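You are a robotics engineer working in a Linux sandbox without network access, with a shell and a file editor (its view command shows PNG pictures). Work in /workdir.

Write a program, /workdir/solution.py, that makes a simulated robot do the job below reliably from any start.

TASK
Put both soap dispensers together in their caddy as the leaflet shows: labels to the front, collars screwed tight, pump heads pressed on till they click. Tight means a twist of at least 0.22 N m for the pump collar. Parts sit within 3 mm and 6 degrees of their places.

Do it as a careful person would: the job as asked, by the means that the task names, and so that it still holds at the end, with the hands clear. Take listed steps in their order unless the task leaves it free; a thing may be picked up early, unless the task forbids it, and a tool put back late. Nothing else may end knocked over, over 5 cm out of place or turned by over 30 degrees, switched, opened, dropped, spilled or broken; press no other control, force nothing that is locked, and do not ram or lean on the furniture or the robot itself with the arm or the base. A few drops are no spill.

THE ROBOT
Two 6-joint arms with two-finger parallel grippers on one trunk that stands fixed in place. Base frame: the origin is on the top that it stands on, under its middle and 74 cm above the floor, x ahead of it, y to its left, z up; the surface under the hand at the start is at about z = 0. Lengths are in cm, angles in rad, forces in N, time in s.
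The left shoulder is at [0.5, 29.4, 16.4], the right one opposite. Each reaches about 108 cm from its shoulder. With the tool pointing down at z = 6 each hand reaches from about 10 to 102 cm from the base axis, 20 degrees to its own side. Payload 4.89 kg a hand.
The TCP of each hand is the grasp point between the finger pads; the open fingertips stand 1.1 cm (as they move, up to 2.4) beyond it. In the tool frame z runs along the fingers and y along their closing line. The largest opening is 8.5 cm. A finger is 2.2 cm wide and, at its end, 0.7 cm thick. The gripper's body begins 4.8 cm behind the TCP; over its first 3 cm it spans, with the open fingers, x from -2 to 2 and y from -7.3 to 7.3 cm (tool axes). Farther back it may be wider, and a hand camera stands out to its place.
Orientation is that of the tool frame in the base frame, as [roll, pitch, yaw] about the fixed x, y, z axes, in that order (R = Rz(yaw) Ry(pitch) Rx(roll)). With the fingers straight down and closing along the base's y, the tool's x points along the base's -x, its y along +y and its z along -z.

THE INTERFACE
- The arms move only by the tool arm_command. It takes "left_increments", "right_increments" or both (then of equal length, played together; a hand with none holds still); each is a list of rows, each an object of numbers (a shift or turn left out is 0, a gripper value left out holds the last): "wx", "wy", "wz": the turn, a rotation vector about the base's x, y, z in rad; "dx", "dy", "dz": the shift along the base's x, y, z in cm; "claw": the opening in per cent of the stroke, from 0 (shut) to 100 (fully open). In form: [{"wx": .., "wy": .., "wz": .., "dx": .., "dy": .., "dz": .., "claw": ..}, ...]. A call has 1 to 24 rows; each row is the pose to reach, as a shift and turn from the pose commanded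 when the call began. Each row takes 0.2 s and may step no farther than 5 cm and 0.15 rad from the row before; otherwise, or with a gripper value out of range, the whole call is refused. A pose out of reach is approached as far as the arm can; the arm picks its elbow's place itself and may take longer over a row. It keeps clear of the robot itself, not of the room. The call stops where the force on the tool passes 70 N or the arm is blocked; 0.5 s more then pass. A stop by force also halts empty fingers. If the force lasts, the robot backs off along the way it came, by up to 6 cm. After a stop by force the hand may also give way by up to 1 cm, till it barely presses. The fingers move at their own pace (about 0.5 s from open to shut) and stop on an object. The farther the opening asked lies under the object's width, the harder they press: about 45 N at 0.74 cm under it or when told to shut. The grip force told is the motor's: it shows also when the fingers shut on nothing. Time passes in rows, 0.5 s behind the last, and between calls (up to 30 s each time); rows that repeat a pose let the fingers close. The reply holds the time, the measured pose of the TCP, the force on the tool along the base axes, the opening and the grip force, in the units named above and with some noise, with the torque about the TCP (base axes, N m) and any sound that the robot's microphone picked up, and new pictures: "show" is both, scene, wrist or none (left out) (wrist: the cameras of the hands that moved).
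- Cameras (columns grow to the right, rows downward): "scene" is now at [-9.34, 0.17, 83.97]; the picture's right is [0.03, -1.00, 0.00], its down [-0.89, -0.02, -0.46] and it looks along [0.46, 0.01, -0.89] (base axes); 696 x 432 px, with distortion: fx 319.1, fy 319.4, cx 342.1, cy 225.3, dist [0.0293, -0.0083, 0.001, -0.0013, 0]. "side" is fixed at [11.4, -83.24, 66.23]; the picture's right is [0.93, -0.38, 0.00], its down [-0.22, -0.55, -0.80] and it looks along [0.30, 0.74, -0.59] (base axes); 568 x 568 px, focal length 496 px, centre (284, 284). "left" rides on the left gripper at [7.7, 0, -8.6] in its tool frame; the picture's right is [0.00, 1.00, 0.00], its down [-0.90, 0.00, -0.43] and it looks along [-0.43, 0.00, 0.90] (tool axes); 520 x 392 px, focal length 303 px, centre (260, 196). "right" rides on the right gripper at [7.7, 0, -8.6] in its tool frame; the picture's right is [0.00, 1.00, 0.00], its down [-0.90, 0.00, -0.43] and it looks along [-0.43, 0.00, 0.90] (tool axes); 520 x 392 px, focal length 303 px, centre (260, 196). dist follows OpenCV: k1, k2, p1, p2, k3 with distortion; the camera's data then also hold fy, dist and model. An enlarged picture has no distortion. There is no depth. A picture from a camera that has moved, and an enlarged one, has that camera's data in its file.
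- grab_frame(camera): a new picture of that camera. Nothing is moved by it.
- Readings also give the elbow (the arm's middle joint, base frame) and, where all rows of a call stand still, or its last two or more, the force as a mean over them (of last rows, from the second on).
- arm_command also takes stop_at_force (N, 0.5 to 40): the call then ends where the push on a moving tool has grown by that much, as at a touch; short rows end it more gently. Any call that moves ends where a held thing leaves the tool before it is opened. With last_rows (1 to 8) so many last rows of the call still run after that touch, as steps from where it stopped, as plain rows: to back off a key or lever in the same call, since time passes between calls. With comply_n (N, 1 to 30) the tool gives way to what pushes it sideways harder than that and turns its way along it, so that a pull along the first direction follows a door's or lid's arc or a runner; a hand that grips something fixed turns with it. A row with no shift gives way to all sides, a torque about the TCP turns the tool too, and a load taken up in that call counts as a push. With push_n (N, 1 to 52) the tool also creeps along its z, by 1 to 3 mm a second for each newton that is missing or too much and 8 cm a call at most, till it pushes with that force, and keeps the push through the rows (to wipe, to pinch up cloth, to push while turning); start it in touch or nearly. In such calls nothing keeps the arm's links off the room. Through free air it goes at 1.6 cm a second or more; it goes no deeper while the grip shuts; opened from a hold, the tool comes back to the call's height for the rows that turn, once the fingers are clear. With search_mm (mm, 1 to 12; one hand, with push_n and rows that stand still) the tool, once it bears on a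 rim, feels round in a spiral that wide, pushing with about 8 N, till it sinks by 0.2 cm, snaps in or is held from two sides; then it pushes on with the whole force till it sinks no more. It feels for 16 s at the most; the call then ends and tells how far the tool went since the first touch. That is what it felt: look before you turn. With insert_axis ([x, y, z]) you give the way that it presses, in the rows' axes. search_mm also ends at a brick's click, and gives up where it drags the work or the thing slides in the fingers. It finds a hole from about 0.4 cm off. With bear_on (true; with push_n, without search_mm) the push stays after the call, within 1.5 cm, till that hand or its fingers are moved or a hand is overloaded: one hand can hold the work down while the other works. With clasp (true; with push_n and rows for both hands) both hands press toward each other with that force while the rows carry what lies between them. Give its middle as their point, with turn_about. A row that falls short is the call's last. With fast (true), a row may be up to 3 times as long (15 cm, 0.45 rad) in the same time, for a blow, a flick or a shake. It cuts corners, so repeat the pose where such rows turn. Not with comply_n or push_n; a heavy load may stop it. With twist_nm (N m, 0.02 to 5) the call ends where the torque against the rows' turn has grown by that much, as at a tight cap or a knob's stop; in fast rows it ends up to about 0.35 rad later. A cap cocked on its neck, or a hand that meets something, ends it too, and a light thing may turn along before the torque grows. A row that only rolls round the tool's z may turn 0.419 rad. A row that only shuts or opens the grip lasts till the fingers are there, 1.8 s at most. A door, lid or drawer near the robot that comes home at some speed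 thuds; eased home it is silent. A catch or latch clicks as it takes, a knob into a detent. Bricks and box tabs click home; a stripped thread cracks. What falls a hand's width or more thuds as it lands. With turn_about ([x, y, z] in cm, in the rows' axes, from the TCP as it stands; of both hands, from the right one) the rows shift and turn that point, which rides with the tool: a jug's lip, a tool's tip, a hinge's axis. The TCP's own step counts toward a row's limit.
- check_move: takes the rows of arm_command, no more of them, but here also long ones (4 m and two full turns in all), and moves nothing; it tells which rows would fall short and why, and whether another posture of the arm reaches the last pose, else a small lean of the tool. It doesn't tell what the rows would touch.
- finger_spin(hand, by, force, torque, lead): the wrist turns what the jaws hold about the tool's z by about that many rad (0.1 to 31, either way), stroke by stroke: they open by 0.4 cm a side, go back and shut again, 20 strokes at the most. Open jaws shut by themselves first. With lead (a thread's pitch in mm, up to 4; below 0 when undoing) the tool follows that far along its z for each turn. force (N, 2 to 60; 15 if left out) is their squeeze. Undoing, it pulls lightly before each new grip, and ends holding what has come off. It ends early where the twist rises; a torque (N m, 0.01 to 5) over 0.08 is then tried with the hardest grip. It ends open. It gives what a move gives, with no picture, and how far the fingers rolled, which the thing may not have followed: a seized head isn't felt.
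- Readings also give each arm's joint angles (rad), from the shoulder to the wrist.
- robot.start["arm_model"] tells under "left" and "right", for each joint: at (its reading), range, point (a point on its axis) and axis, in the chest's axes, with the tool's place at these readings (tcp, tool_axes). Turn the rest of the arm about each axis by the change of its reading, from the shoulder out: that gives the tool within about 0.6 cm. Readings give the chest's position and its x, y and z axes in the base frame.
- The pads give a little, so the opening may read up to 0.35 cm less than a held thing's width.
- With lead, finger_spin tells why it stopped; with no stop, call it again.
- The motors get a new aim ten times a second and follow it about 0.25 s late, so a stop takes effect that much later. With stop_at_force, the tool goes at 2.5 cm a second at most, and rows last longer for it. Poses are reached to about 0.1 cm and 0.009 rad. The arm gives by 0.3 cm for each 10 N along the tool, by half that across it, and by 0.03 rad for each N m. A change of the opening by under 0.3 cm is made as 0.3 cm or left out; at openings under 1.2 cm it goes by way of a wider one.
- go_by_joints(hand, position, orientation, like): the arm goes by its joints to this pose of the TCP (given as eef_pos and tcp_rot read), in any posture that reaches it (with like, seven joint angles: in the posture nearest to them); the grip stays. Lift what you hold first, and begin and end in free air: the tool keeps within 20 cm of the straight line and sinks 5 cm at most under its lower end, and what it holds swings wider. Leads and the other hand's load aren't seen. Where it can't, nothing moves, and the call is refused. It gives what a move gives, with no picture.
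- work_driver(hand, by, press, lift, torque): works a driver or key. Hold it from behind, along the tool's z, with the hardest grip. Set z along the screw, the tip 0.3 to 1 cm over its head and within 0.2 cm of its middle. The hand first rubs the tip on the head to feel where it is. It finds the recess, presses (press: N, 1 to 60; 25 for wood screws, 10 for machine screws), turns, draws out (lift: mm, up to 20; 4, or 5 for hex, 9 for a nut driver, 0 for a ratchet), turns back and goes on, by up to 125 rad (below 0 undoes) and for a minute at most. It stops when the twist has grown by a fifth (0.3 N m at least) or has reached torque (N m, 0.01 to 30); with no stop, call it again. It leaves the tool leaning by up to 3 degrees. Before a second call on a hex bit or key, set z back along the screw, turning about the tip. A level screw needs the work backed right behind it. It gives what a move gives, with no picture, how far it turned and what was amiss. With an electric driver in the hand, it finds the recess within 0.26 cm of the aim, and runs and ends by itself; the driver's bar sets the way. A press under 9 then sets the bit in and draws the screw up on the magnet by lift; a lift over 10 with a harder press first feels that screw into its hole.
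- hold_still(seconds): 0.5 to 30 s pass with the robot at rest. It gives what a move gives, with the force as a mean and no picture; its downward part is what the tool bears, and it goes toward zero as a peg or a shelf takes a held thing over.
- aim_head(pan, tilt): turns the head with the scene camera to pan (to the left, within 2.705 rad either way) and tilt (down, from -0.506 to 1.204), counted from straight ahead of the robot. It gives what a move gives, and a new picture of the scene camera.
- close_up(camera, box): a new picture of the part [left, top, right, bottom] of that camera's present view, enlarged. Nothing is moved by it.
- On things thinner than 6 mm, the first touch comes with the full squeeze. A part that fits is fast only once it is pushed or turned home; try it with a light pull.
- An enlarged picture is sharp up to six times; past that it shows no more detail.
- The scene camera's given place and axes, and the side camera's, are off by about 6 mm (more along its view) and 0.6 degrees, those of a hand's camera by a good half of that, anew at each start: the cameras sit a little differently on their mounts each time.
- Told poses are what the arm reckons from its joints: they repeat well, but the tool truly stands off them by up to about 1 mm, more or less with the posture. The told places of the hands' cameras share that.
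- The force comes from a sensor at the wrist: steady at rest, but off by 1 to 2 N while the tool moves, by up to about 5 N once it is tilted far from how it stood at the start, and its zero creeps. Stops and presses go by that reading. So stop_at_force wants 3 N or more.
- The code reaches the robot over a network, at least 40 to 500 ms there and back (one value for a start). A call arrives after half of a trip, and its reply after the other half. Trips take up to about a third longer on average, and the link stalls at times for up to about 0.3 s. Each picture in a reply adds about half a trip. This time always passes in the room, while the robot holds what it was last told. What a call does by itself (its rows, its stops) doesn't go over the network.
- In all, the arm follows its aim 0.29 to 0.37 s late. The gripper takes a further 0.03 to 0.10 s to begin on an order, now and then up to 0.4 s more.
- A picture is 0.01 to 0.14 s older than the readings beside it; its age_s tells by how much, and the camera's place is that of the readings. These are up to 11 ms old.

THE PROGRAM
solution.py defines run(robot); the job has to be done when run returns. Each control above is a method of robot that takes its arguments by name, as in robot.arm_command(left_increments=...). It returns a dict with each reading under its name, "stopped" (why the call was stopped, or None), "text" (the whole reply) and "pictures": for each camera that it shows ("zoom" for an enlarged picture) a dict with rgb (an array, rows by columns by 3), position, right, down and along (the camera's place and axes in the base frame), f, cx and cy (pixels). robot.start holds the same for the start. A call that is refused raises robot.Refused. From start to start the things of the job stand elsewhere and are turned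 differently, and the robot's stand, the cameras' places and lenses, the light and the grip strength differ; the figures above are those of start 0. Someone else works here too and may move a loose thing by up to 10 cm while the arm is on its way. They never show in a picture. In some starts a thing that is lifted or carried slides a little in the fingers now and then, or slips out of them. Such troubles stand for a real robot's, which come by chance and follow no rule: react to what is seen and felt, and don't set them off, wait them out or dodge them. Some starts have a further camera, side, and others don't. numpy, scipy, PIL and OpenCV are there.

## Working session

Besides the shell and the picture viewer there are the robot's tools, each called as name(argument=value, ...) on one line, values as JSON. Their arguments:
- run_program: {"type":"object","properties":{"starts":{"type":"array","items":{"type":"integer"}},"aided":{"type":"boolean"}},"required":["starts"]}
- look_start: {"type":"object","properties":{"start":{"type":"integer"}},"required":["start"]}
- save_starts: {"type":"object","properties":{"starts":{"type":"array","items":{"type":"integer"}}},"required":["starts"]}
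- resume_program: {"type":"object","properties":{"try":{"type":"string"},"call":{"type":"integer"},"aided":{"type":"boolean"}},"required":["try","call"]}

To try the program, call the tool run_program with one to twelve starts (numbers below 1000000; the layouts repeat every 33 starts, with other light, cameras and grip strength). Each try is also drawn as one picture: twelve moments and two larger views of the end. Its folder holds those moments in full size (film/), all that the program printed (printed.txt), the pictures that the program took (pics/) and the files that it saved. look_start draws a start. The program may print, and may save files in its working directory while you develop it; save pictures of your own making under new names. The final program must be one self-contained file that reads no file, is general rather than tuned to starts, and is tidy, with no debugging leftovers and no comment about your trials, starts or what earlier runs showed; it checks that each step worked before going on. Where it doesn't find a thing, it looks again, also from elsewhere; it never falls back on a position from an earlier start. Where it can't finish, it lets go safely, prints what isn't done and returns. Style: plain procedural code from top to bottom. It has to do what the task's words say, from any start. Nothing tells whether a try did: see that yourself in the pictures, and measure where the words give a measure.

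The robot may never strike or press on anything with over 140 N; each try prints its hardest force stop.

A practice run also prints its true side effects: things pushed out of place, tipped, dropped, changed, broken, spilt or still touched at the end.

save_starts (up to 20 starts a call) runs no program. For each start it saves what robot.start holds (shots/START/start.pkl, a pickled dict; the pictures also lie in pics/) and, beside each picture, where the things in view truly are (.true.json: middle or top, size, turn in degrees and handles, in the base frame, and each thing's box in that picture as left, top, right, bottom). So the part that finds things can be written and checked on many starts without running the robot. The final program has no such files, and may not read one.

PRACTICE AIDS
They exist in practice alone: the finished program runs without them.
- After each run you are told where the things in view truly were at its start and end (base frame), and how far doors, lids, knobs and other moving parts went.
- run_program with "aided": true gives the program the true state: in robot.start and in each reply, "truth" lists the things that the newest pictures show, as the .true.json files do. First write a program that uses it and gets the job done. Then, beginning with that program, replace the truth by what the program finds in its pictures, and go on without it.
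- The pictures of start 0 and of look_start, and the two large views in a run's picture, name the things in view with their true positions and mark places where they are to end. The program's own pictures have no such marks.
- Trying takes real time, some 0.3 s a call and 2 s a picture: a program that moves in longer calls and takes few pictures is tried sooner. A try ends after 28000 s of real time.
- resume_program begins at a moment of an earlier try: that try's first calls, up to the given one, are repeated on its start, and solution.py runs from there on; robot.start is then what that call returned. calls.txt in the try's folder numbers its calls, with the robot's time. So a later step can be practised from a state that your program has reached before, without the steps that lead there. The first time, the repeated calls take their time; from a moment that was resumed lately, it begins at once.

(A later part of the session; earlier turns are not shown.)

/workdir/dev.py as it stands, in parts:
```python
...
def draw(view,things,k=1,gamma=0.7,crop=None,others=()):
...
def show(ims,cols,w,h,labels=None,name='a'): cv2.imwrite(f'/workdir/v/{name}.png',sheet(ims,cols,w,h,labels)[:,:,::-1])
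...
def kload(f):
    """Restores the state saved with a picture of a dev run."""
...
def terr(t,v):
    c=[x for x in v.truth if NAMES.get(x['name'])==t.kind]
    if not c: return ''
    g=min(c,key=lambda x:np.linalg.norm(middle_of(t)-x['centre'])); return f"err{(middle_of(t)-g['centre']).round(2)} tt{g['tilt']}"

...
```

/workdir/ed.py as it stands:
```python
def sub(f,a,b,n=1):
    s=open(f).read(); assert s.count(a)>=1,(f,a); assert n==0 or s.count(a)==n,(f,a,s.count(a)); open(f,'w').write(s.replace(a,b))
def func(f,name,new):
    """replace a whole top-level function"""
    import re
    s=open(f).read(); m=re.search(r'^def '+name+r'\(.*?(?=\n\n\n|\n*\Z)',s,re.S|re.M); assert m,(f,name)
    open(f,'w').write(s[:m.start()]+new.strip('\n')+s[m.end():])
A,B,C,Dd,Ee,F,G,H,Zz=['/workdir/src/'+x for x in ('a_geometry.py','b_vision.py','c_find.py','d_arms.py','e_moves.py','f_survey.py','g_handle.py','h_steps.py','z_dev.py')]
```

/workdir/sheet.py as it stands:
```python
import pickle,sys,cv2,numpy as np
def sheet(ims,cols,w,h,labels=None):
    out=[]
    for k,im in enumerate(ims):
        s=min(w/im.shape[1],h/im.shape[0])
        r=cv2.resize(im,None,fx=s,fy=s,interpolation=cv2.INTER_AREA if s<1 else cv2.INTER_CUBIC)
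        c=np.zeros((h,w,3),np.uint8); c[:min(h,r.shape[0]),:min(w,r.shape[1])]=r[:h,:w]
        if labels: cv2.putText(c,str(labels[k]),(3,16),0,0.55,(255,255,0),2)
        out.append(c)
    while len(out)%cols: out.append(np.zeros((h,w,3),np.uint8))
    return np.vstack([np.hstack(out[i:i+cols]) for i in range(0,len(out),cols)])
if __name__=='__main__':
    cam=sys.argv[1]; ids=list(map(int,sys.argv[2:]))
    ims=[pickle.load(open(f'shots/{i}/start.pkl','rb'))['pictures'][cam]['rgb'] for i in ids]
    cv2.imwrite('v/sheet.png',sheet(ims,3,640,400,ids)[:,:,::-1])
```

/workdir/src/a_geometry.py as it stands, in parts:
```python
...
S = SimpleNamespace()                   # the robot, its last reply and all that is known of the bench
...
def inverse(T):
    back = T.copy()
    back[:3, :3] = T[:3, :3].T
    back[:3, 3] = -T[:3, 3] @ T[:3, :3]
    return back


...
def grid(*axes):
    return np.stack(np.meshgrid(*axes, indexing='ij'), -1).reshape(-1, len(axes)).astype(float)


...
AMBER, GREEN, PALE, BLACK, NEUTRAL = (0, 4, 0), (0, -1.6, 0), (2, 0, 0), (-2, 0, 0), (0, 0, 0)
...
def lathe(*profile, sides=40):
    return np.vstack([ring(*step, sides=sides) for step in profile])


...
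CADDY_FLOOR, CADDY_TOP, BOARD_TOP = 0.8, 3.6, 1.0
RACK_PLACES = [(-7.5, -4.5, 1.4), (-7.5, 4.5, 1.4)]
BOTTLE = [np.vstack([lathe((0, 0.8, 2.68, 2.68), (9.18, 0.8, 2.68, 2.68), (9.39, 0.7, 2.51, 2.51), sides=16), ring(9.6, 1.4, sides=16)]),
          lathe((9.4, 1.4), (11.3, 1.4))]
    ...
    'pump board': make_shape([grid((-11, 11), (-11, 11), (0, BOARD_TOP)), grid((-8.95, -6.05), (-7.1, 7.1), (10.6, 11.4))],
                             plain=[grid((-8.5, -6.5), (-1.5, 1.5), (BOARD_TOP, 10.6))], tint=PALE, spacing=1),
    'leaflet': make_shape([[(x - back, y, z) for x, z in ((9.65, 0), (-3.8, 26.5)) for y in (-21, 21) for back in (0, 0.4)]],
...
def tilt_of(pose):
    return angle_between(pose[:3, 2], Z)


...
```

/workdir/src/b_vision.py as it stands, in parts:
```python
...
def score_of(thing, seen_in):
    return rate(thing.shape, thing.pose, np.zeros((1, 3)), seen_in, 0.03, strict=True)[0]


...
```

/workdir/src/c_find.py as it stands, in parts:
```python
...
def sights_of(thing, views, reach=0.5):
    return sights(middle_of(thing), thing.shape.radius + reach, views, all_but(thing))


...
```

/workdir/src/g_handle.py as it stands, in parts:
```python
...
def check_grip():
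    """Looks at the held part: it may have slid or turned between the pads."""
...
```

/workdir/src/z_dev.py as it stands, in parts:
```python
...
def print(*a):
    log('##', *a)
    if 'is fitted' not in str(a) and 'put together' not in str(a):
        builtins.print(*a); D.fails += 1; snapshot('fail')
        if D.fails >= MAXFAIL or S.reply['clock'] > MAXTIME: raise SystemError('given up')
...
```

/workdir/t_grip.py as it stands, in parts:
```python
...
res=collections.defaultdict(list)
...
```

```bash
cd /workdir && cat src/h_steps.py src/z_dev.py; cat dev.py t_grip.py ev.sh sb.sh
```

```text
# ---------------------------------------------------------------- putting the dispensers together

def seating(height, entry, rest, slack, guide):
    """height: of the part's foot over the bench when it is home. entry: how much higher it may first touch.
    rest: how much higher it is when the hand has lowered it. slack: within so much of that, it is surely on its seat.
    guide: the part by which the hand aims."""
    return SimpleNamespace(height=height, entry=entry, rest=rest, slack=slack, guide=guide)


SEATS = {'bottle': seating(CADDY_FLOOR, 2.8, 0, 1.5, None), 'seal': seating(11.5, 0.6, 0.25, 0.22, 'bottle'),
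         'insert': seating(2.3, 10.0, 0, 1.5, 'seal'), 'collar': seating(10.8, 4.9, 0.9, 0.4, 'insert'),
         'sleeve': seating(12.8, 2.9, 0, 0.9, 'insert'), 'head': seating(14.55, 1.15, 0.65, 0.9, 'insert')}
TIGHT = 0.22
POCKET_PLAY = 2.6                       # tightening turns a bottle clockwise in its pocket by up to so many degrees
FAINT = 0.15


def seat_of(step, pocket):
    """The pose of that step's part when it is home."""
    seat = of_kind('caddy')[0].pose @ frame((0, POCKETS[pocket], SEATS[step].height))
    if SEATS[step].guide:
        seat[:2, 3] = S.stacks[pocket][SEATS[step].guide].pose[:2, 3]
    return seat @ turned(Z, -POCKET_PLAY / 2 if step == 'head' else 0)


def showing(part, pose):
    """What there is to see of the part when it sits at that pose on a bottle."""
    return make_thing('stem' if part.kind == 'insert' else part.kind, pose)


def seek_caddy(hand):
    """Looks for the caddy from high above the place where it last stood."""
    place = middle_of(of_kind('caddy')[0])
    poses = [camera_at(hand, place + (0, y, 44), place, X) for y in (-9, 9)]
    if not place_fixture('caddy', [look(hand) for pose in poses if travel(hand, pose)]):
        raise Setback('the caddy was not found')


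def sight_caddy(hand):
    """The caddy as the hand's camera shows it near its place."""
    caddy = of_kind('caddy')[0]
    seen_in = sights_of(caddy, [look(hand, middle_of(caddy), 22)])
    found = make_thing('caddy', caddy.pose)
    fit(found, seen_in, LEVEL, 0.15)
    refit(found, seen_in, (1.5, 1.5, 0), LEVEL)
    return found


def sight_seat(hand, step, pocket):
    """Measures where the caddy and the part that takes the next one stand. False if the caddy doesn't show where it was."""
    found, stack = sight_caddy(hand), S.stacks[pocket]
    if found.score < 0.2:
        return False
    move_caddy(found.pose)
    if SEATS[step].guide:
        guide = stack[SEATS[step].guide]
        seen_in = sights_of(guide, [look(hand, apply(guide.pose, (guide.shape.height - 1) * Z), 9)])
        found, give = showing(guide, guide.pose), (0.3, 0.3, 0.01, 0.0005, 0.0005, 0.005)
        fit(found, seen_in, give, 0.1)
        if refit(found, seen_in, (0.5, 0.5, 0), give) > FAINT:
            guide.pose[:2, 3] = found.pose[:2, 3] + found.pose[:2, 2] * guide.shape.height
        elif found.score < FAINT / 2 or guide is list(stack.values())[-1]:
            if guide is list(stack.values())[-1]:
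                stack.popitem()
            raise Setback(f'the {guide.kind} no longer shows on its seat')
    return True


def excess(part, step):
    """How much higher the part is than the hand should be able to lower it."""
    return part.pose[2, 3] - SEATS[step].height - SEATS[step].rest


def put_on(step, pocket):
    """Lowers the held part onto its seat: a collar onto the thread, a head till it clicks.
    A hand that leans too far to see the seat has the other hand look for it."""
    part, hand, seat = S.held, S.held.hand, SEATS[step]
    spins = ALL_ROUND if HOLDS[part.kind].round else [0]
    is_blind = angle_between(part.grip[:3, 2], -Z) > 35
    if is_blind:
        seek_caddy(other_hand(hand))
    for attempt in range(3):
        goals = np.array([seat_of(step, pocket) @ turned(Z, spin) @ inverse(part.grip) for spin in spins])
        costs = effort(hand, goals, WIDEST, all_but(part, of_kind('caddy')[0], *S.stacks[pocket].values()))
        hovers = [frame((seat.entry + 7) * Z + 2 * side * goal[:3, 1]) @ goal for goal in goals for side in (1, -1)]
        _, index = reach_one([hand], hovers, penalties=np.repeat(costs, 2), beyond=np.repeat(frame(seat.rest * Z) @ goals, 2, 0))
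        check_grip()
        if not is_blind and not sight_seat(hand, step, pocket):
            seek_caddy(other_hand(hand))
            continue
        goal = seat_of(step, pocket) @ turned(Z, spins[index // 2]) @ inverse(part.grip)
        aside = np.cross(goal[:3, 1], Z) * (0, -0.6, 0.6)[attempt] * (step == 'insert')
        above, bottom = frame((seat.entry + 0.7) * Z + aside) @ goal, frame((seat.rest - 0.2) * Z) @ goal
        glide(hand, frame(2 * Z) @ above)
        glide(hand, above)
        if feel(hand, above, bottom, 5, 0.3 if step == 'insert' else 0.15) and not is_blind and sight_caddy(hand).score < 0.06:
            glide(hand, above)
            continue
        if excess(part, step) > 0.25:
            check_grip()
        if excess(part, step) > 0.25 and attempt and step != 'insert':
            play(hand, [tool_pose(hand)] * 2, push_n=9, search_mm=3, insert_axis=[0, 0, -1])
        elif 0.25 < excess(part, step) < seat.slack and step != 'head':
            feel(hand, tool_pose(hand), bottom, 5, 0.15)
        if excess(part, step) < seat.slack and (step != 'head' or press_home(seat_of(step, pocket))):
            return
        rise(hand, seat.entry + 2 - seat.rest - excess(part, step))
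    raise Setback(f'the {part.kind} does not go onto its seat')


def tighten(hand, collar, seat):
    """Screws the collar down, then proves the twist with the hardest grip."""
    hold = HOLDS['collar']

    def square(foot, spin=0):
        place = np.r_[collar.pose[:2, 3], foot + hold.at[2, 3] - hold.bite + fingertip(hold.width)]
        return frame(place) @ turned(Z, yaw_of(tool_pose(hand)) + 180 + spin) @ DOWNWARD

    S.held = None
    if not is_near(tool_pose(hand), square(collar.pose[2, 3]), 0.2, 0.025):
        set_gap(hand, hold.width + 1.2)
        glide(hand, square(collar.pose[2, 3]))
    for _ in range(3):
        note(S.robot.finger_spin(hand=hand, by=25, force=20, torque=TIGHT + 0.08, lead=3))
        set_gap(hand, hold.width + 1.2)
        regrips = np.array([square(seat[2, 3] + 0.2, spin) for spin in (0, -30, 30)])
        glide(hand, regrips[np.abs(postures(hand, regrips)[0][:, 5]).argmin()])
        set_gap(hand, 0)
        gripped = tool_pose(hand)
        if gap_of(hand) < hold.width - 0.4:
            break
        play(hand, [gripped @ turned(Z, 0.7 * k) for k in range(1, 21)], twist_nm=TIGHT + 0.05)
        if 'torque' in (S.reply['stopped'] or ''):
            return
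    raise Setback('the collar does not come tight')


def press_home(seat):
    """Pushes the held head onto the stem till it clicks, and sets its nozzle to the front. False if it doesn't go on."""
    head, hand = S.held, S.held.hand
    home = frame((seat[2, 3] - head.pose[2, 3]) * Z) @ tool_pose(hand)
    for force in (22, 32):
        if not head.clicked:
            feel(hand, tool_pose(hand), frame(-GIVE * (force + 3) * Z) @ home, force, 0.08)
            play(hand, [frame(GIVE * S.reply[hand + '_contact_force'][2] * Z) @ tool_pose(hand)])
    check_grip()
    facing = nudged(head.pose, 0, Z * turn_of(seat @ inverse(head.pose)), head.pose[:3, 3])
    if angle_between(head.pose[:3, 0], facing[:3, 0]) > 2:
        glide(hand, facing @ inverse(head.grip))
    return head.clicked or head.pose[2, 3] < seat[2, 3] + 0.2


def is_home(part, step, pocket):
    """Looks at the part that was just let go, from further sides if need be, and tells whether it sits where and as it should."""
    hand, seat, views = S.busy, seat_of(step, pocket), []
    aim, size = (apply(seat, 12 * Z), 9) if step == 'insert' else (apply(seat, part.shape.middle), 2 * part.shape.radius + 3)
    for bearings in ((0, 15, -15) if step == 'bottle' else (), (35, 55, 15), (-35, -55, -15)):
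        if bearings:
            fronts = [seat @ turned(Z, bearing) @ frame((8, 0, 22 - seat[2, 3])) @ turned(Z, 180) @ DOWNWARD for bearing in bearings]
            reach_one([hand], fronts, penalties=np.arange(3))
        views.append(look(hand, aim, size))
        found, seen_in, higher = showing(part, seat), sights_of(part, views[-2:]), 0.7 * (len(views) > 2)
        fit(found, seen_in, (0.3, 0.3, 0.02, 0.002, 0.002, 0.1), 0.15)
        refit(found, seen_in, (0.7, 0.7, higher), (0.2, 0.2, 0.01 + higher / 7, *[0.002 if step == 'insert' else 0.03] * 2, 0.1))
        part.pose, part.score = found.pose, found.score
        if step == 'bottle':
            face_label(part, views)
        askew = np.degrees(np.linalg.norm(turn_of(part.pose @ inverse(seat)))) if step in ('bottle', 'head') else tilt_of(part.pose)
        if part.score > FAINT and gap_between(part.pose, seat) < 0.5 and askew < (4 if step == 'head' else 7):
            return True
    if part.score < 2 * FAINT:
        part.pose = seat
    return False


def fetch(kind, step, pocket):
    """Gets the step's part into a hand, upright. True if the hand has taken it on the stem, where it was left before."""
    for _ in range(4):
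        if S.held:
            set_down()
        part = next_part(kind, seat_of(step, pocket))
        grasp(part, seat_of(step, pocket))
        if SEATS[step].guide == 'insert' and np.hypot(*(part.pose - seat_of(step, pocket))[:2, 3]) < 0.5 and excess(part, step) < 0.5:
            return True
        lift(part)
        if part.direct:
            return False
    raise Setback(f'the {kind} could not be stood upright')


def open_jobs():
    """The steps still to do, in the leaflet's order. The bottle in hand goes first; one that gives trouble waits for the other."""
    pockets = sorted(S.stacks, key=lambda pocket: -1 if S.held and S.held.kind == pocket else S.attempts['bottle', pocket] // 3)
    return [(step, pocket) for step in SEATS for pocket in pockets if step not in S.stacks[pocket]]


def install():
    """Fetches the part for the next step, fits it and checks it.
    A part still in hand gets one more try with that grip; an insert, which would roll away, is not put down at all."""
    step, pocket = open_jobs()[0]
    kind = pocket if step == 'bottle' else step
    S.attempts[step, pocket] += 1
    if S.held and S.held.kind == kind and S.held.direct:
        S.held.direct = kind == 'insert'
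        put_on(step, pocket)
    elif not fetch(kind, step, pocket) or (step == 'head' and not press_home(seat_of(step, pocket))):
        put_on(step, pocket)
    part, hand, seat = S.held, S.held.hand, seat_of(step, pocket)
    if step == 'collar':
        tighten(hand, part, seat)
    let_go(hand)
    rise(hand, 6)
    if not is_home(part, step, pocket):
        raise Setback(f'the {kind} does not sit as it should')
    part.pose = frame(np.r_[(part.pose - seat)[:2, 3], 0]) @ seat
    S.stacks[pocket][step] = part
    print(f'{S.reply["clock"]:.0f} s: the {step} is fitted ({pocket})')


def back_off():
    """After a setback: the hand lets go unless it carries a part, and draws back if it is down among the things."""
    hand = S.busy
    if not S.held and S.reply[hand + '_grip_force'] > 3:
        let_go(hand)
    if room_among(all_but(S.held), tool_pose(hand)[None, :3, 3], 0, 5.0)[0] < 4 or tool_pose(hand)[2, 3] < 8:
        play(hand, straight(tool_pose(hand), tool_pose(hand) @ frame(-6 * Z), 2.5))


def persist(action, *arguments):
    """Tries the action till it works, a few times at most."""
    for attempt in range(8):
        try:
            if attempt:
                back_off()
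            action(*arguments)
            return True
        except (Setback, S.robot.Refused) as setback:
            print(f'{S.reply["clock"]:.0f} s: {setback}')
    return False


def begin(robot):
    S.robot, S.reply, S.held, S.busy = robot, robot.start, None, 'left'
    S.arms = {hand: make_arm(hand) for hand in HANDS}
    S.mount = {hand: inverse(tool_pose(hand)) @ camera_pose(robot.start['pictures'][hand]) for hand in HANDS}
    S.correction, S.calibrated = {hand: np.eye(4) for hand in HANDS}, set()
    S.things = [make_thing('arm base', frame((*arm.points[0, :2], 0))) for arm in S.arms.values()]
    S.things += [make_thing('mast', np.eye(4)), make_thing('walls', frame(NEAREST_BOARD))]
    S.stacks, S.attempts = {pocket: {} for pocket in POCKETS}, collections.Counter()
    S.spares, S.views, S.searches, S.outdated, S.fruitless = [], [], 0, True, False


def run(robot):
    begin(robot)
    if persist(survey):
        for bottle in sorted(of_kind(*POCKETS), key=lambda bottle: gap_between(bottle.pose, of_kind('caddy')[0].pose)):
            S.stacks[bottle.kind] = S.stacks.pop(bottle.kind)
        while open_jobs() and sum(S.attempts.values()) < 60 and persist(install):
            pass
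    if open_jobs():
        persist(back_off)
    if S.held:
        persist(set_down)
    for hand in (S.busy, other_hand(S.busy)):
        persist(park, hand, parkings(hand))
    undone = ', '.join(f'{step} ({pocket})' for step, pocket in open_jobs())
    print(f'Not done: {undone}' if undone else 'Both dispensers are put together.')


# ================================================================ development only
import sys, os, time, pickle, traceback, builtins, re
np.set_printoptions(precision=2, suppress=True, linewidth=200)
D = SimpleNamespace(n=0, truth={}, shots=0, log=open('log.txt', 'w', buffering=1), t0=time.process_time(), w0=time.time(), fails=0)
RESUME = None
CHECKS_COUNT = True
UNTIL = None
SCENE = None
MAXFAIL, MAXTIME = 4, 1500
NAMES = {'soap caddy': 'caddy', 'hand soap bottle': 'amber bottle', 'dish soap bottle': 'green bottle', 'neck seal': 'seal', 'pump insert': 'insert',
         'pump collar': 'collar', 'stem sleeve': 'sleeve', 'pump head': 'head', 'linen basket': 'basket', 'leaflet': 'leaflet',
         'bottle board': 'bottle board', 'pump board': 'pump board'}
def log(*a): builtins.print(*a, file=D.log)
def print(*a):
    log('##', *a)
    if 'is fitted' not in str(a) and 'put together' not in str(a):
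        builtins.print(*a); D.fails += 1; snapshot('fail')
        if D.fails >= MAXFAIL or S.reply['clock'] > MAXTIME: raise SystemError('given up')
def chain():
    f, out = sys._getframe(2), []
    while f and f.f_code.co_name not in ('persist', '_run'):
        if not f.f_code.co_name.startswith(('<', '_')) and f.f_code.co_name not in ('play', 'follow'): out.append(f.f_code.co_name)
        f = f.f_back
    return '<'.join(out[:4])
class Proxy:
    def __init__(self, robot): self.r, self.start, self.Refused = robot, robot.start, robot.Refused
    def __getattr__(self, name):
        def _call(**k):
            D.n += 1
            try: r = getattr(self.r, name)(**k)
            except self.r.Refused as e:
                log(D.n, 'REFUSED', name, chain(), e); raise
            hand = k.get('hand') or k.get('camera') or ('left' if 'left_increments' in k else 'right')
            opts = {a: b for a, b in k.items() if 'increments' not in a and a not in ('hand', 'camera', 'box')}
< truncated lines 306-308 >
...COUNT
                if 'every row' not in r['text']: log(D.n, hand[0].upper(), 'CHECK', chain(), len(k[hand + '_increments']), r['text'][:130])
            elif hand + '_eef_pos' in r:
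                T = frame(r[hand + '_eef_pos'], Rotation.from_euler('xyz', r[hand + '_tcp_rot']).as_rotvec())
                extra = [l for l in r['text'].split('\n') if not re.match(r'(clock|left_|right_|chest|head pan|stopped|left joints allow|right joints allow|hardest press|stops so far|$)', l)]
                log(f"{D.n} {r['clock']:.0f}s {hand[0].upper()} {chain()} n{len(k.get(hand + '_increments', []))} {opts or ''} p{T[:3, 3]} tilt{angle_between(T[:3, 2], -Z):.0f} "
                    f"yaw{(yaw_of(T)) % 360 - 180:.0f} gap{r[hand + '_finger_gap']:.2f} g{r[hand + '_grip_force']:.0f} F{np.array(r[hand + '_contact_force']).round(1)}",
                    ('STOP ' + r['stopped'].replace('the force on the tool changed by as much as was asked', 'touch').split('; the commanded')[0]) if r.get('stopped') else '', ' | '.join(extra)[:400])
            else: log(D.n, hand[0].upper(), name, chain())
            return r
        return _call
def true_of(thing):
    c = [t for t in (D.truth.values() if isinstance(D.truth, dict) else D.truth) if NAMES.get(t['name']) == thing.kind]
    if not c: return ''
    t = min(c, key=lambda t: np.linalg.norm(middle_of(thing) - t['centre']))
    m = apply(thing.pose, (0, 0, thing.shape.middle[2])) if thing.kind == 'head' and 0 else middle_of(thing)
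    return f" err{m - t['centre']} truetilt{t.get('tilt') or 0} dyaw{(yaw_of(thing.pose) - t['yaw'] + 90 + 180) % 360 - 180:.0f}"
def told(thing): return f"{thing.kind} {thing.score:.2f} at{thing.pose[:3, 3]} tilt{tilt_of(thing.pose):.1f} yaw{yaw_of(thing.pose):.0f}" + true_of(thing)
def shot(view, things, name):
    im = (255 * (view.rgb / 255.) ** 0.7).astype('u1').copy()
    for t in things:
        e = outline(t.shape, t.pose, eye_pose(view)[:3, 3], planes_in([view.fingers, *all_but(t)]), 200, True)
        for u, v in project(view, apply(t.pose, e.point)):
            if 0 <= u < im.shape[1] - 1 and 0 <= v < im.shape[0] - 1: im[int(round(v)), int(round(u))] = (0, 255, 0)
    os.makedirs('d', exist_ok=True)
    cv2.imwrite(f'd/{D.n:04d}_{name}.jpg', im[::-1, ::-1, ::-1], [cv2.IMWRITE_JPEG_QUALITY, 88])
def after(name):
    def _deco(post):
        old = globals()[name]
        def _new(*a, **k):
            try:
                out = old(*a, **k)
            except Setback:
                post(None, *a, **k); raise
            post(out, *a, **k)
            return out
        _new.__name__ = name
        globals()[name] = _new
    return _deco
_make_view = make_view
def make_view(hand, picture, gap):
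    v = _make_view(hand, picture, gap); v.rgb = picture['rgb']; D.view = v
    os.makedirs('k', exist_ok=True)
    keep = {k: picture[k] for k in ('position', 'right', 'down', 'along', 'f', 'cx', 'cy')}
    pickle.dump(dict(keep, jpg=cv2.imencode('.png', picture['rgb'])[1], hand=hand, gap=gap, truth=D.truth, why=chain(), mount=S.mount, correction=dict(S.correction),
                     things=[(t.kind, t.pose.copy(), t.score, is_fitted(t), t is S.held) for t in S.things]), open(f'k/{D.n:04d}.pkl', 'wb'))
    return v
@after('survey')
def _(out):
    for t in S.things + S.spares:
        if t.shape.point.size: log('   ', 'spare' if any(t is s for s in S.spares) else '', told(t))
    log('    cpu', round(time.process_time() - D.t0), 'corr', {h: np.r_[c[:3, 3], np.degrees(turn_of(c))] for h, c in S.correction.items()})
    for i, v in enumerate(S.views): shot(v, [t for t in S.things if t.shape.point.size], f'survey{i}')
@after('recognise')
def _(out, part, views): log('    recognise', told(part)); shot(views[-1], [part], 'rec_' + part.kind[:5])
@after('face_label')
def _(out, bottle, views): log('    label', out, label_signs(bottle, views), told(bottle))
@after('check_grip')
def _(out):
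    p = S.held
    if p: log('    grip', p.grip[:3, 3], 'axis', p.grip[:3, 2], told(p)); shot(D.view, [p], 'grip_' + p.kind[:5])
@after('sight_seat')
def _(out, hand, step, pocket):
    g = [of_kind('caddy')[0]] + ([S.stacks[pocket][SEATS[step].guide]] if SEATS[step].guide else [])
    log('    seat', out, D.scores[-2:], *map(told, g)); shot(D.view, g, 'seat_' + step)
D.scores = []
@after('sight_caddy')
def _(out, hand):
    if out: log('    caddy', (out.pose - of_kind('caddy')[0].pose)[:2, 3], told(out))
@after('refit')
def _(out, *a): D.scores.append(round(float(out), 2))
@after('is_home')
def _(out, part, step, pocket): log('    home', out, (part.pose - seat_of(step, pocket))[:3, 3], told(part)); shot(D.view, [part], 'home_' + step)
@after('fit_mount')
def _(out, hand, *a): log('    mount', hand, np.round(out, 2))
@after('hover_over')
def _(out, part, seat, choices, loyalty):
    if out: log('    plan', len(choices), f'{out.hand} cost{out.cost:.1f} gap{out.gap:.1f} direct{out.direct} near{out.at_hand} p{out.tool[:3, 3]} z{out.tool[:3, 2]} y{out.tool[:3, 1]}')
def snapshot(folder):
    os.makedirs(folder, exist_ok=True)
    pickle.dump({k: v for k, v in vars(S).items() if k not in ('robot', 'views', 'reply')} | {'start': dict(S.robot.start), 'last': dict(S.reply)}, open(f'{folder}/{D.n:04d}.pkl', 'wb'))
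_persist = persist
def persist(action, *a):
    if RESUME and action is survey and not D.__dict__.get('skipped'):
        D.skipped = True; return True
    D.begun, D.fails = True, 0
    if action is install and open_jobs()[0][0] == UNTIL: raise SystemError('enough')
    log('=====', action.__name__, open_jobs()[:1], 'call', D.n, 'cpu', round(time.process_time() - D.t0), 'real', round(time.time() - D.w0))
    snapshot('st')
    return _persist(action, *a)
_run, _begin = run, begin
def begin(robot):
    if not RESUME: return _begin(robot)
    saved = pickle.load(open(RESUME, 'rb')); now = robot.start if 'left_eef_pos' in robot.start else saved['last']; saved.pop('last', 0); robot.start = saved.pop('start')
    vars(S).update(saved); S.robot, S.reply, S.views = robot, now, []
    D.n = int(os.path.basename(RESUME)[:4])
    for t in S.things + S.spares: t.shape = SHAPES[t.kind]
def run(robot):
    try: (globals()[SCENE] if SCENE else _run)(Proxy(robot))
    except SystemError: log('GIVEN UP')
    except Exception: log(traceback.format_exc()); builtins.print(traceback.format_exc()[-200:])
    log('cpu', round(time.process_time() - D.t0))

def truth_list(): return list(D.truth.values() if isinstance(D.truth, dict) else D.truth)
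def drop(robot):
    global seat_of, MAXFAIL
    begin(robot); MAXFAIL = 99
    seat_of = lambda step, pocket: of_kind('caddy')[0].pose @ frame((0, POCKETS[pocket], SEATS[step].height))
    rng = np.random.default_rng(int(abs(robot.start['pictures']['left']['rgb'].astype(int).sum()) % 99991))
    if not persist(survey): return
    S.stacks['amber bottle'] = {'x%d' % i: b for i, b in enumerate(of_kind(*POCKETS))}
    kinds = ['head', 'head', 'sleeve', 'collar', 'seal', 'insert']
    for kind in kinds:
        try:
            part = next_part(kind, np.eye(4)); grasp(part, seat_of(kind, 'amber bottle')); h = rng.uniform(1.5, 9) + (11 if kind == 'insert' else 0)
            rise(part.hand, h); hand = part.hand
            S.held, S.things = None, all_but(part)
            way = np.r_[rng.normal(size=2), 0.6]; way[0] = -abs(way[0])
            here = tool_pose(hand)
            note(S.robot.arm_command(**{hand + '_increments': [dict(zip(('dx', 'dy', 'dz'), (unit(way) * 1.5 * k).tolist()), **({'claw': (part.gap + 1) / .085} if k > 1 else {})) for k in range(1, 6)]}))
            log('DROPPED', kind, 'from', round(h, 1), here[:3, 3]); rise(hand, 4)
        except Setback as e: log('DROP FAILED', kind, e); S.held = None; back_off()
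    S.outdated = True
    def one(kind):
        fetch(kind, kind, 'amber bottle'); part = S.held; rise(part.hand, 3); check_grip(); log('GOT', told(part))
        part.direct = False; set_down(); S.stacks['amber bottle'][str(D.n)] = part
    persist(survey)
    for t in truth_list(): log('TRUTH', t['name'], np.round(t['centre'], 1), t.get('tilt'))
    for kind in ('sleeve', 'collar', 'seal', 'head', 'insert'):
        odd = [t for t in loose(kind) if tilt_of(t.pose) > 8 and not (kind == 'sleeve' and tilt_of(t.pose) > 170)]
        for part in loose(kind):
            if not any(part is o for o in odd) and part.score > 0.25: S.stacks['amber bottle'][str(id(part))] = part
        for _ in range(len(loose(kind))):
            t0 = S.reply['clock']; log('=====', 'RECOVER', kind, [round(tilt_of(t.pose)) for t in loose(kind)])
            tilts = [round(tilt_of(t.pose)) for t in loose(kind)]
            for attempt in range(3):
                try:
                    if attempt: back_off()
                    one(kind); builtins.print('OK', kind, tilts, round(S.reply['clock'] - t0)); break
                except (Setback, S.robot.Refused) as e: log('##', e); snapshot('fail'); builtins.print(' ', e)
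            else:
                builtins.print('FAILED', kind, tilts); break
            if S.reply['clock'] > 1100: return
import glob,pickle,time,sys,os
for _f in sorted(glob.glob('/workdir/src/[a-y]_*.py')): exec(compile(open(_f).read(),_f,'exec'))
from sheet import sheet
np.set_printoptions(precision=3,suppress=True,linewidth=200)
M0=frame((7.7,0,-8.6),(0,-0.4446,0))@turned(Z,90)
def reset():
    S.mount={h:M0 for h in HANDS}; S.correction={h:np.eye(4) for h in HANDS}; S.things=[]; S.outdated=False
def load(d,pat):
    out=[]
    for f in sorted(glob.glob(f'{d}/{pat}.pkl')):
        p=pickle.load(open(f,'rb')); v=make_view(p['hand'],p,p['gap']); v.rgb=p['rgb']; v.name=os.path.basename(f)[:-4]; v.truth=p.get('truth'); out.append(v)
    return out
NAMES={'soap caddy':'caddy','hand soap bottle':'amber bottle','dish soap bottle':'green bottle','neck seal':'seal','pump insert':'insert','pump collar':'collar','stem sleeve':'sleeve','pump head':'head','linen basket':'basket','leaflet':'leaflet','bottle board':'bottle board','pump board':'pump board'}
def from_truth(t):
    k=NAMES.get(t['name'])
    if k is None: return None
    T=turned(Z,t['yaw']-90); T[:3,3]=t['centre']-T[:3,:3]@SHAPES[k].middle
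    if k in('caddy','leaflet','basket','bottle board','pump board'): T[2,3]=0
    elif not t['tilt']: T[2,3]=t['foot_top_z'][0]
    th=make_thing(k,T); th.tilt=t['tilt']; th.centre=np.array(t['centre']); return th
def truth(d): return [from_truth(t) for t in pickle.load(open(d+'/truth.p','rb')).values()]
def draw(view,things,k=1,gamma=0.7,crop=None,others=()):
    im=cv2.resize((255*(view.rgb/255.)**gamma).astype('u1'),None,fx=k,fy=k,interpolation=cv2.INTER_CUBIC)
    for t in things:
        if t is None: continue
        e=outline(t.shape,t.pose,eye_pose(view)[:3,3],planes_in([view.fingers,*others]),200); P=apply(t.pose,e.point); O=getattr(e,'outward',P)
        for (u,v),o in zip((project(view,P)+.5)*k-.5,O):
            if 0<=u<im.shape[1]-1 and 0<=v<im.shape[0]-1: im[int(round(v)),int(round(u))]=(0,255,0) if o.any() else (255,0,255); im[int(round(v)),int(round(u))+1 if u<im.shape[1]-2 else 0]=im[int(round(v)),int(round(u))]
    if crop is not None:
        c=(project(view,crop[0])+.5)*k; r=int(crop[1]*pixels_per_cm(view,crop[0])*k/2); im=cv2.getRectSubPix(im,(2*r,2*r),(float(round(c[0]))-.5,float(round(c[1]))-.5))
    return im[::-1,::-1].copy()
def show(ims,cols,w,h,labels=None,name='a'): cv2.imwrite(f'/workdir/v/{name}.png',sheet(ims,cols,w,h,labels)[:,:,::-1])
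DIRS=sorted(glob.glob('/workdir/runs/013_start*'))
def calib(d):
    reset(); f=d+'/corr.p'
    if os.path.exists(f): S.correction=pickle.load(open(f,'rb'))

def fixtures(d):
    S.things=[make_thing(k,T) for k,T in pickle.load(open(d+'/fix.p','rb'))]+[make_thing('arm base',frame((6,y,0))) for y in (42,-42)]+[make_thing('mast',np.eye(4))]
def err(t,T):
    g=min((x for x in T if x and (x.kind==t.kind or 1)),key=lambda x:np.linalg.norm(x.centre-middle_of(t))); return g,middle_of(t)-g.centre

def kload(f):
    """Restores the state saved with a picture of a dev run."""
    p=pickle.load(open(f,'rb')); p['rgb']=cv2.imdecode(p['jpg'],-1); S.mount,S.correction=p['mount'],p['correction']; S.things=[]; S.held=None; S.stacks={k:{} for k in POCKETS}; S.outdated=False
    for k,P,sc,fitted,held in p['things']:
        if k not in SHAPES: continue
        t=make_thing(k,P); t.score=sc; S.things.append(t)
        if held: S.held=t
    v=make_view(p['hand'],p,p['gap']); v.rgb=p['rgb']; v.truth=p['truth']; v.why=p['why']; v.name=os.path.basename(f)[:-4]
    return v
def terr(t,v):
    c=[x for x in v.truth if NAMES.get(x['name'])==t.kind]
    if not c: return ''
    g=min(c,key=lambda x:np.linalg.norm(middle_of(t)-x['centre'])); return f"err{(middle_of(t)-g['centre']).round(2)} tt{g['tilt']}"

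def stload(f):
    saved=pickle.load(open(f,'rb')); start=saved.pop('start'); last=saved.pop('last',None); vars(S).update(saved); S.robot=SimpleNamespace(start=start); S.reply=last; S.views=[]
    for t in S.things+S.spares: t.shape=SHAPES[t.kind]
    S.arms={h:make_arm(h) for h in HANDS}
import sys; sys.path.insert(0,'/workdir')
from dev import *
import dev
kind=sys.argv[1]
if len(sys.argv)>2: exec(sys.argv[2],vars(dev))
G_=[f for k,f in pickle.load(open('/tmp/grips.p','rb')) if k.endswith(kind)][:70]
def chk(v,grip):
    t=S.held; t.hand=v.hand; t.grip=grip
    dev.look=lambda *a:v; dev.tool_pose=lambda h:v.fingers.pose
    dev.check_grip(); return t.grip.copy(),t.score
res=collections.defaultdict(list)
for f in G_:
    v=kload(f); t=S.held; g0=inverse(v.fingers.pose)@t.pose
    c=[x for x in v.truth if NAMES.get(x['name'])==t.kind]
    if not c: continue
    tr=min(c,key=lambda x:np.linalg.norm(middle_of(t)-x['centre']))
    g1,s=chk(v,g0); e=middle_of(t)-tr['centre']
    res['plain'].append((np.linalg.norm(e[:2]),abs(e[2]),s,f))
    for name,P in (('slide',frame((0,0,-0.7))),('tilt+5',turned(Y,5)),('tilt-5',turned(Y,-5)),('tilt12',turned(Y,12)),('x',frame((0.4,0,0)))):
        g2,s2=chk(v,P@g0); d=(g2-g1)[:3,3]; res[name].append((np.hypot(*d[:2]),abs(d[2]),s2,f))
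for k,r in res.items():
    a=np.array([x[:3] for x in r]); print(k,'xy',np.percentile(a[:,0],[50,90,100]).round(2),'z',np.percentile(a[:,1],[50,90,100]).round(2),'score',np.percentile(a[:,2],[0,10,50]).round(2),'bad',(a[:,0]>.35).sum(),(a[:,1]>.3).sum(),'of',len(a))
#!/bin/bash
# ev.sh runs/X [regex of kinds]: compact events
k=${2:-.}
grep -v "^[0-9]* [0-9]*s \|close_up\|grab_frame\|cpu \|mount" $1/log.txt | grep "^##\|=====\|DROP\|$k" | cut -c1-${3:-170}
grep "STOP\|CHECK\|REFUSED" $1/log.txt | grep -v "touch" | cut -c1-220 | head -${4:-5}
#!/bin/bash
# sb.sh run-dir [lines before] [lines after]: the setbacks of a run with their context
grep -v "grab_frame\|close_up\|overview\|^     [a-z]" $1/log.txt | grep -B${2:-6} -A${3:-0} -P '^## (?!.*(is fitted|put together))' | sed 's/<fetch<install//; s/<install//; s/<grasp<fetch//' | cut -c1-${W:-200}
```

```bash
cd /workdir && export OPENBLAS_NUM_THREADS=1 && ls /tmp/grips.p && cat t_slide.py | head -30; (for k in head bottle seal; do echo == $k; timeout 500 python t_grip.py $k; done > /tmp/g1.txt 2>&1 &) ; for k in collar sleeve; do echo == $k; timeout 500 python t_grip.py $k; done; sleep 20; cat /tmp/g1.txt
```

```text
/tmp/grips.p
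import sys; sys.path.insert(0,'/workdir')
from dev import *
rows=[]
for d in sorted(glob.glob('runs/02[3-6]_*')):
    L=open(d+'/log.txt').read().split('\n'); fresh=False
    for l in L:
        if 'take_hold' in l: fresh=True
        if 'close_up look<check_grip' in l and fresh:
            fresh=False; n=int(l.split()[0]); f=f'{d}/k/{n:04d}.pkl'
            p=pickle.load(open(f,'rb'))
            for k,P,sc,fit_,held in p['things']:
                if held:
                    t=make_thing(k,P); c=[x for x in p['truth'] if NAMES.get(x['name'])==k]
                    if not c: continue
                    g=min(c,key=lambda x:np.linalg.norm(middle_of(t)-x['centre']))
                    tool=camera_pose(p)@inverse(p['mount'][p['hand']])
                    e=g['centre']-middle_of(t)
                    rows.append((k,f,e,e@tool[:3,:3],tilt_of(P),g['tilt'] or 0))
print(len(rows))
for k,f,e,et,t0,t1 in rows:
    if np.linalg.norm(e)>(0.3 if k!='head' else 0.4) or abs(t0-t1)>2.5: print(k,f[5:],e.round(2),'tool',et.round(2),round(t0),t1)
pickle.dump([(k,f) for k,f,*_ in rows],open('/tmp/grips.p','wb'))
== collar
plain xy [0.08 0.14 0.2 ] z [0.03 0.07 0.11] score [0.44 0.49 0.53] bad 0 0 of 59
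slide xy [0.01 0.04 0.15] z [0.02 0.04 0.18] score [0.26 0.49 0.53] bad 0 0 of 59
tilt+5 xy [0.01 0.02 0.26] z [0.01 0.02 0.05] score [0.44 0.49 0.53] bad 0 0 of 59
tilt-5 xy [0.02 0.12 0.18] z [0.01 0.06 0.12] score [0.41 0.47 0.52] bad 0 0 of 59
tilt12 xy [0.05 0.07 0.08] z [0.02 0.04 0.05] score [0.44 0.48 0.53] bad 0 0 of 59
x xy [0.04 0.11 0.12] z [0.03 0.07 0.11] score [0.38 0.46 0.52] bad 0 0 of 59
== sleeve
plain xy [0.08 0.15 0.21] z [0.03 0.06 0.07] score [0.37 0.44 0.55] bad 0 0 of 57
slide xy [0.04 0.07 0.08] z [0.06 0.1  0.11] score [0.36 0.43 0.54] bad 0 0 of 57
tilt+5 xy [0.06 0.14 0.21] z [0.06 0.12 0.22] score [0.32 0.41 0.53] bad 0 0 of 57
tilt-5 xy [0.04 0.08 0.39] z [0.06 0.1  0.44] score [0.33 0.42 0.54] bad 1 1 of 57
tilt12 xy [0.03 0.04 0.44] z [0.02 0.06 0.43] score [0.37 0.43 0.54] bad 1 1 of 57
x xy [0.07 0.21 0.41] z [0.09 0.29 0.63] score [0.37 0.42 0.53] bad 1 4 of 57
== head
plain xy [0.1  0.18 0.4 ] z [0.04 0.07 0.56] score [0.31 0.43 0.53] bad 1 1 of 58
slide xy [0.02 0.1  0.45] z [0.03 0.12 0.34] score [0.31 0.42 0.53] bad 1 1 of 58
tilt+5 xy [0.12 0.21 0.3 ] z [0.05 0.15 0.26] score [0.29 0.43 0.51] bad 0 0 of 58
tilt-5 xy [0.14 0.26 0.37] z [0.04 0.2  0.35] score [0.31 0.42 0.52] bad 1 2 of 58
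tilt12 xy [0.06 0.17 0.59] z [0.03 0.09 0.43] score [0.28 0.41 0.52] bad 3 2 of 58
x xy [0.05 0.37 0.79] z [0.05 0.3  0.45] score [0.31 0.4  0.52] bad 8 6 of 58
== bottle
```

```bash
cd /workdir && export OPENBLAS_NUM_THREADS=1 && python - <<'E'
import sys; sys.path.insert(0,'/workdir')
from ed import *
sub(A,"""                             plain=[grid((-8.5, -6.5), (-1.5, 1.5), (BOARD_TOP, 10.6))], tint=PALE, spacing=1),""",
"""                             plain=[grid((-8.5, -6.5), (-1.5, 1.5), (BOARD_TOP, 10.6))] + PEGS, tint=PALE, spacing=1),""")
sub(A,"BOTTLE = [np","PEGS = [lathe((BOARD_TOP, 0.28), (1.8, 0.28), sides=8) + y * Y for y in (-4.5, 4.5)]\nBOTTLE = [np")
E
cat >> t_grip.py <<'E'
for r in sorted(res['plain'],key=lambda r:-r[0]-r[1])[:4]: print(np.round(r[:3],2),r[3])
E
python t_grip.py head | tail -4; cat /tmp/g1.txt | tail -14
```

```text
[0.4  0.56 0.5 ] runs/024_start6/k/0410.pkl
[0.32 0.25 0.4 ] runs/024_start11/k/0388.pkl
[0.22 0.06 0.53] runs/026_start234/k/0414.pkl
[0.18 0.09 0.47] runs/024_start24/k/0396.pkl
plain xy [0.1  0.18 0.4 ] z [0.04 0.07 0.56] score [0.31 0.43 0.53] bad 1 1 of 58
slide xy [0.02 0.1  0.45] z [0.03 0.12 0.34] score [0.31 0.42 0.53] bad 1 1 of 58
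tilt+5 xy [0.12 0.21 0.3 ] z [0.05 0.15 0.26] score [0.29 0.43 0.51] bad 0 0 of 58
tilt-5 xy [0.14 0.26 0.37] z [0.04 0.2  0.35] score [0.31 0.42 0.52] bad 1 2 of 58
tilt12 xy [0.06 0.17 0.59] z [0.03 0.09 0.43] score [0.28 0.41 0.52] bad 3 2 of 58
x xy [0.05 0.37 0.79] z [0.05 0.3  0.45] score [0.31 0.4  0.52] bad 8 6 of 58
== bottle
plain xy [0.09 0.14 0.34] z [0.04 0.12 0.31] score [0.23 0.35 0.43] bad 0 1 of 70
slide xy [0.02 0.09 0.32] z [0.04 0.28 1.05] score [0.2  0.31 0.43] bad 0 6 of 70
tilt+5 xy [0.05 0.25 0.76] z [0.02 0.16 1.26] score [0.27 0.34 0.41] bad 4 6 of 70
tilt-5 xy [0.04 0.23 0.67] z [0.02 0.13 0.62] score [0.23 0.33 0.43] bad 4 4 of 70
tilt12 xy [0.04 0.27 0.95] z [0.02 0.13 1.84] score [0.27 0.33 0.42] bad 6 4 of 70
x xy [0.04 0.22 0.56] z [0.04 0.26 1.27] score [0.22 0.35 0.43] bad 3 5 of 70
== seal
```

```bash
cd /workdir && export OPENBLAS_NUM_THREADS=1 && cat > /tmp/x.py <<'E'
import sys; sys.path.insert(0,'/workdir')
from dev import *
import dev
ims=[]
for f in ['runs/024_start6/k/0410.pkl','runs/024_start11/k/0388.pkl','runs/026_start234/k/0414.pkl']:
    v=kload(f); t=S.held; t.hand=v.hand; t.grip=inverse(v.fingers.pose)@t.pose
    print(f,terr(t,v),tilt_of(t.pose), score_of(t,sights_of(t,[v])))
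    ims.append(draw(v,[t]))
    dev.look=lambda *a:v; dev.tool_pose=lambda h:v.fingers.pose
    dev.check_grip(); print(terr(t,v),tilt_of(t.pose),t.score); ims.append(draw(v,[t]))
show(ims,2,520,392)
E
python /tmp/x.py; cat /tmp/g1.txt | tail -8
```

```text
runs/024_start6/k/0410.pkl err[0.08 0.08 0.02] tt0 0.05703383215262709 0.3609879493650315
err[ 0.4   0.02 -0.56] tt0 8.919663978487536 0.49587316512149804
runs/024_start11/k/0388.pkl err[ 0.39  0.14 -0.03] tt0 0.11472032767479001 0.153201810184789
err[ 0.3   0.1  -0.25] tt0 0.11081410704296975 0.3999934498323919
runs/026_start234/k/0414.pkl err[ 0.21 -0.13 -0.05] tt1 0.056598243757278364 0.4766897201454795
err[ 0.16 -0.15 -0.06] tt1 0.10050029855861696 0.5252224895219161
== bottle
plain xy [0.09 0.14 0.34] z [0.04 0.12 0.31] score [0.23 0.35 0.43] bad 0 1 of 70
slide xy [0.02 0.09 0.32] z [0.04 0.28 1.05] score [0.2  0.31 0.43] bad 0 6 of 70
tilt+5 xy [0.05 0.25 0.76] z [0.02 0.16 1.26] score [0.27 0.34 0.41] bad 4 6 of 70
tilt-5 xy [0.04 0.23 0.67] z [0.02 0.13 0.62] score [0.23 0.33 0.43] bad 4 4 of 70
tilt12 xy [0.04 0.27 0.95] z [0.02 0.13 1.84] score [0.27 0.33 0.42] bad 6 4 of 70
x xy [0.04 0.22 0.56] z [0.04 0.26 1.27] score [0.22 0.35 0.43] bad 3 5 of 70
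== seal
```

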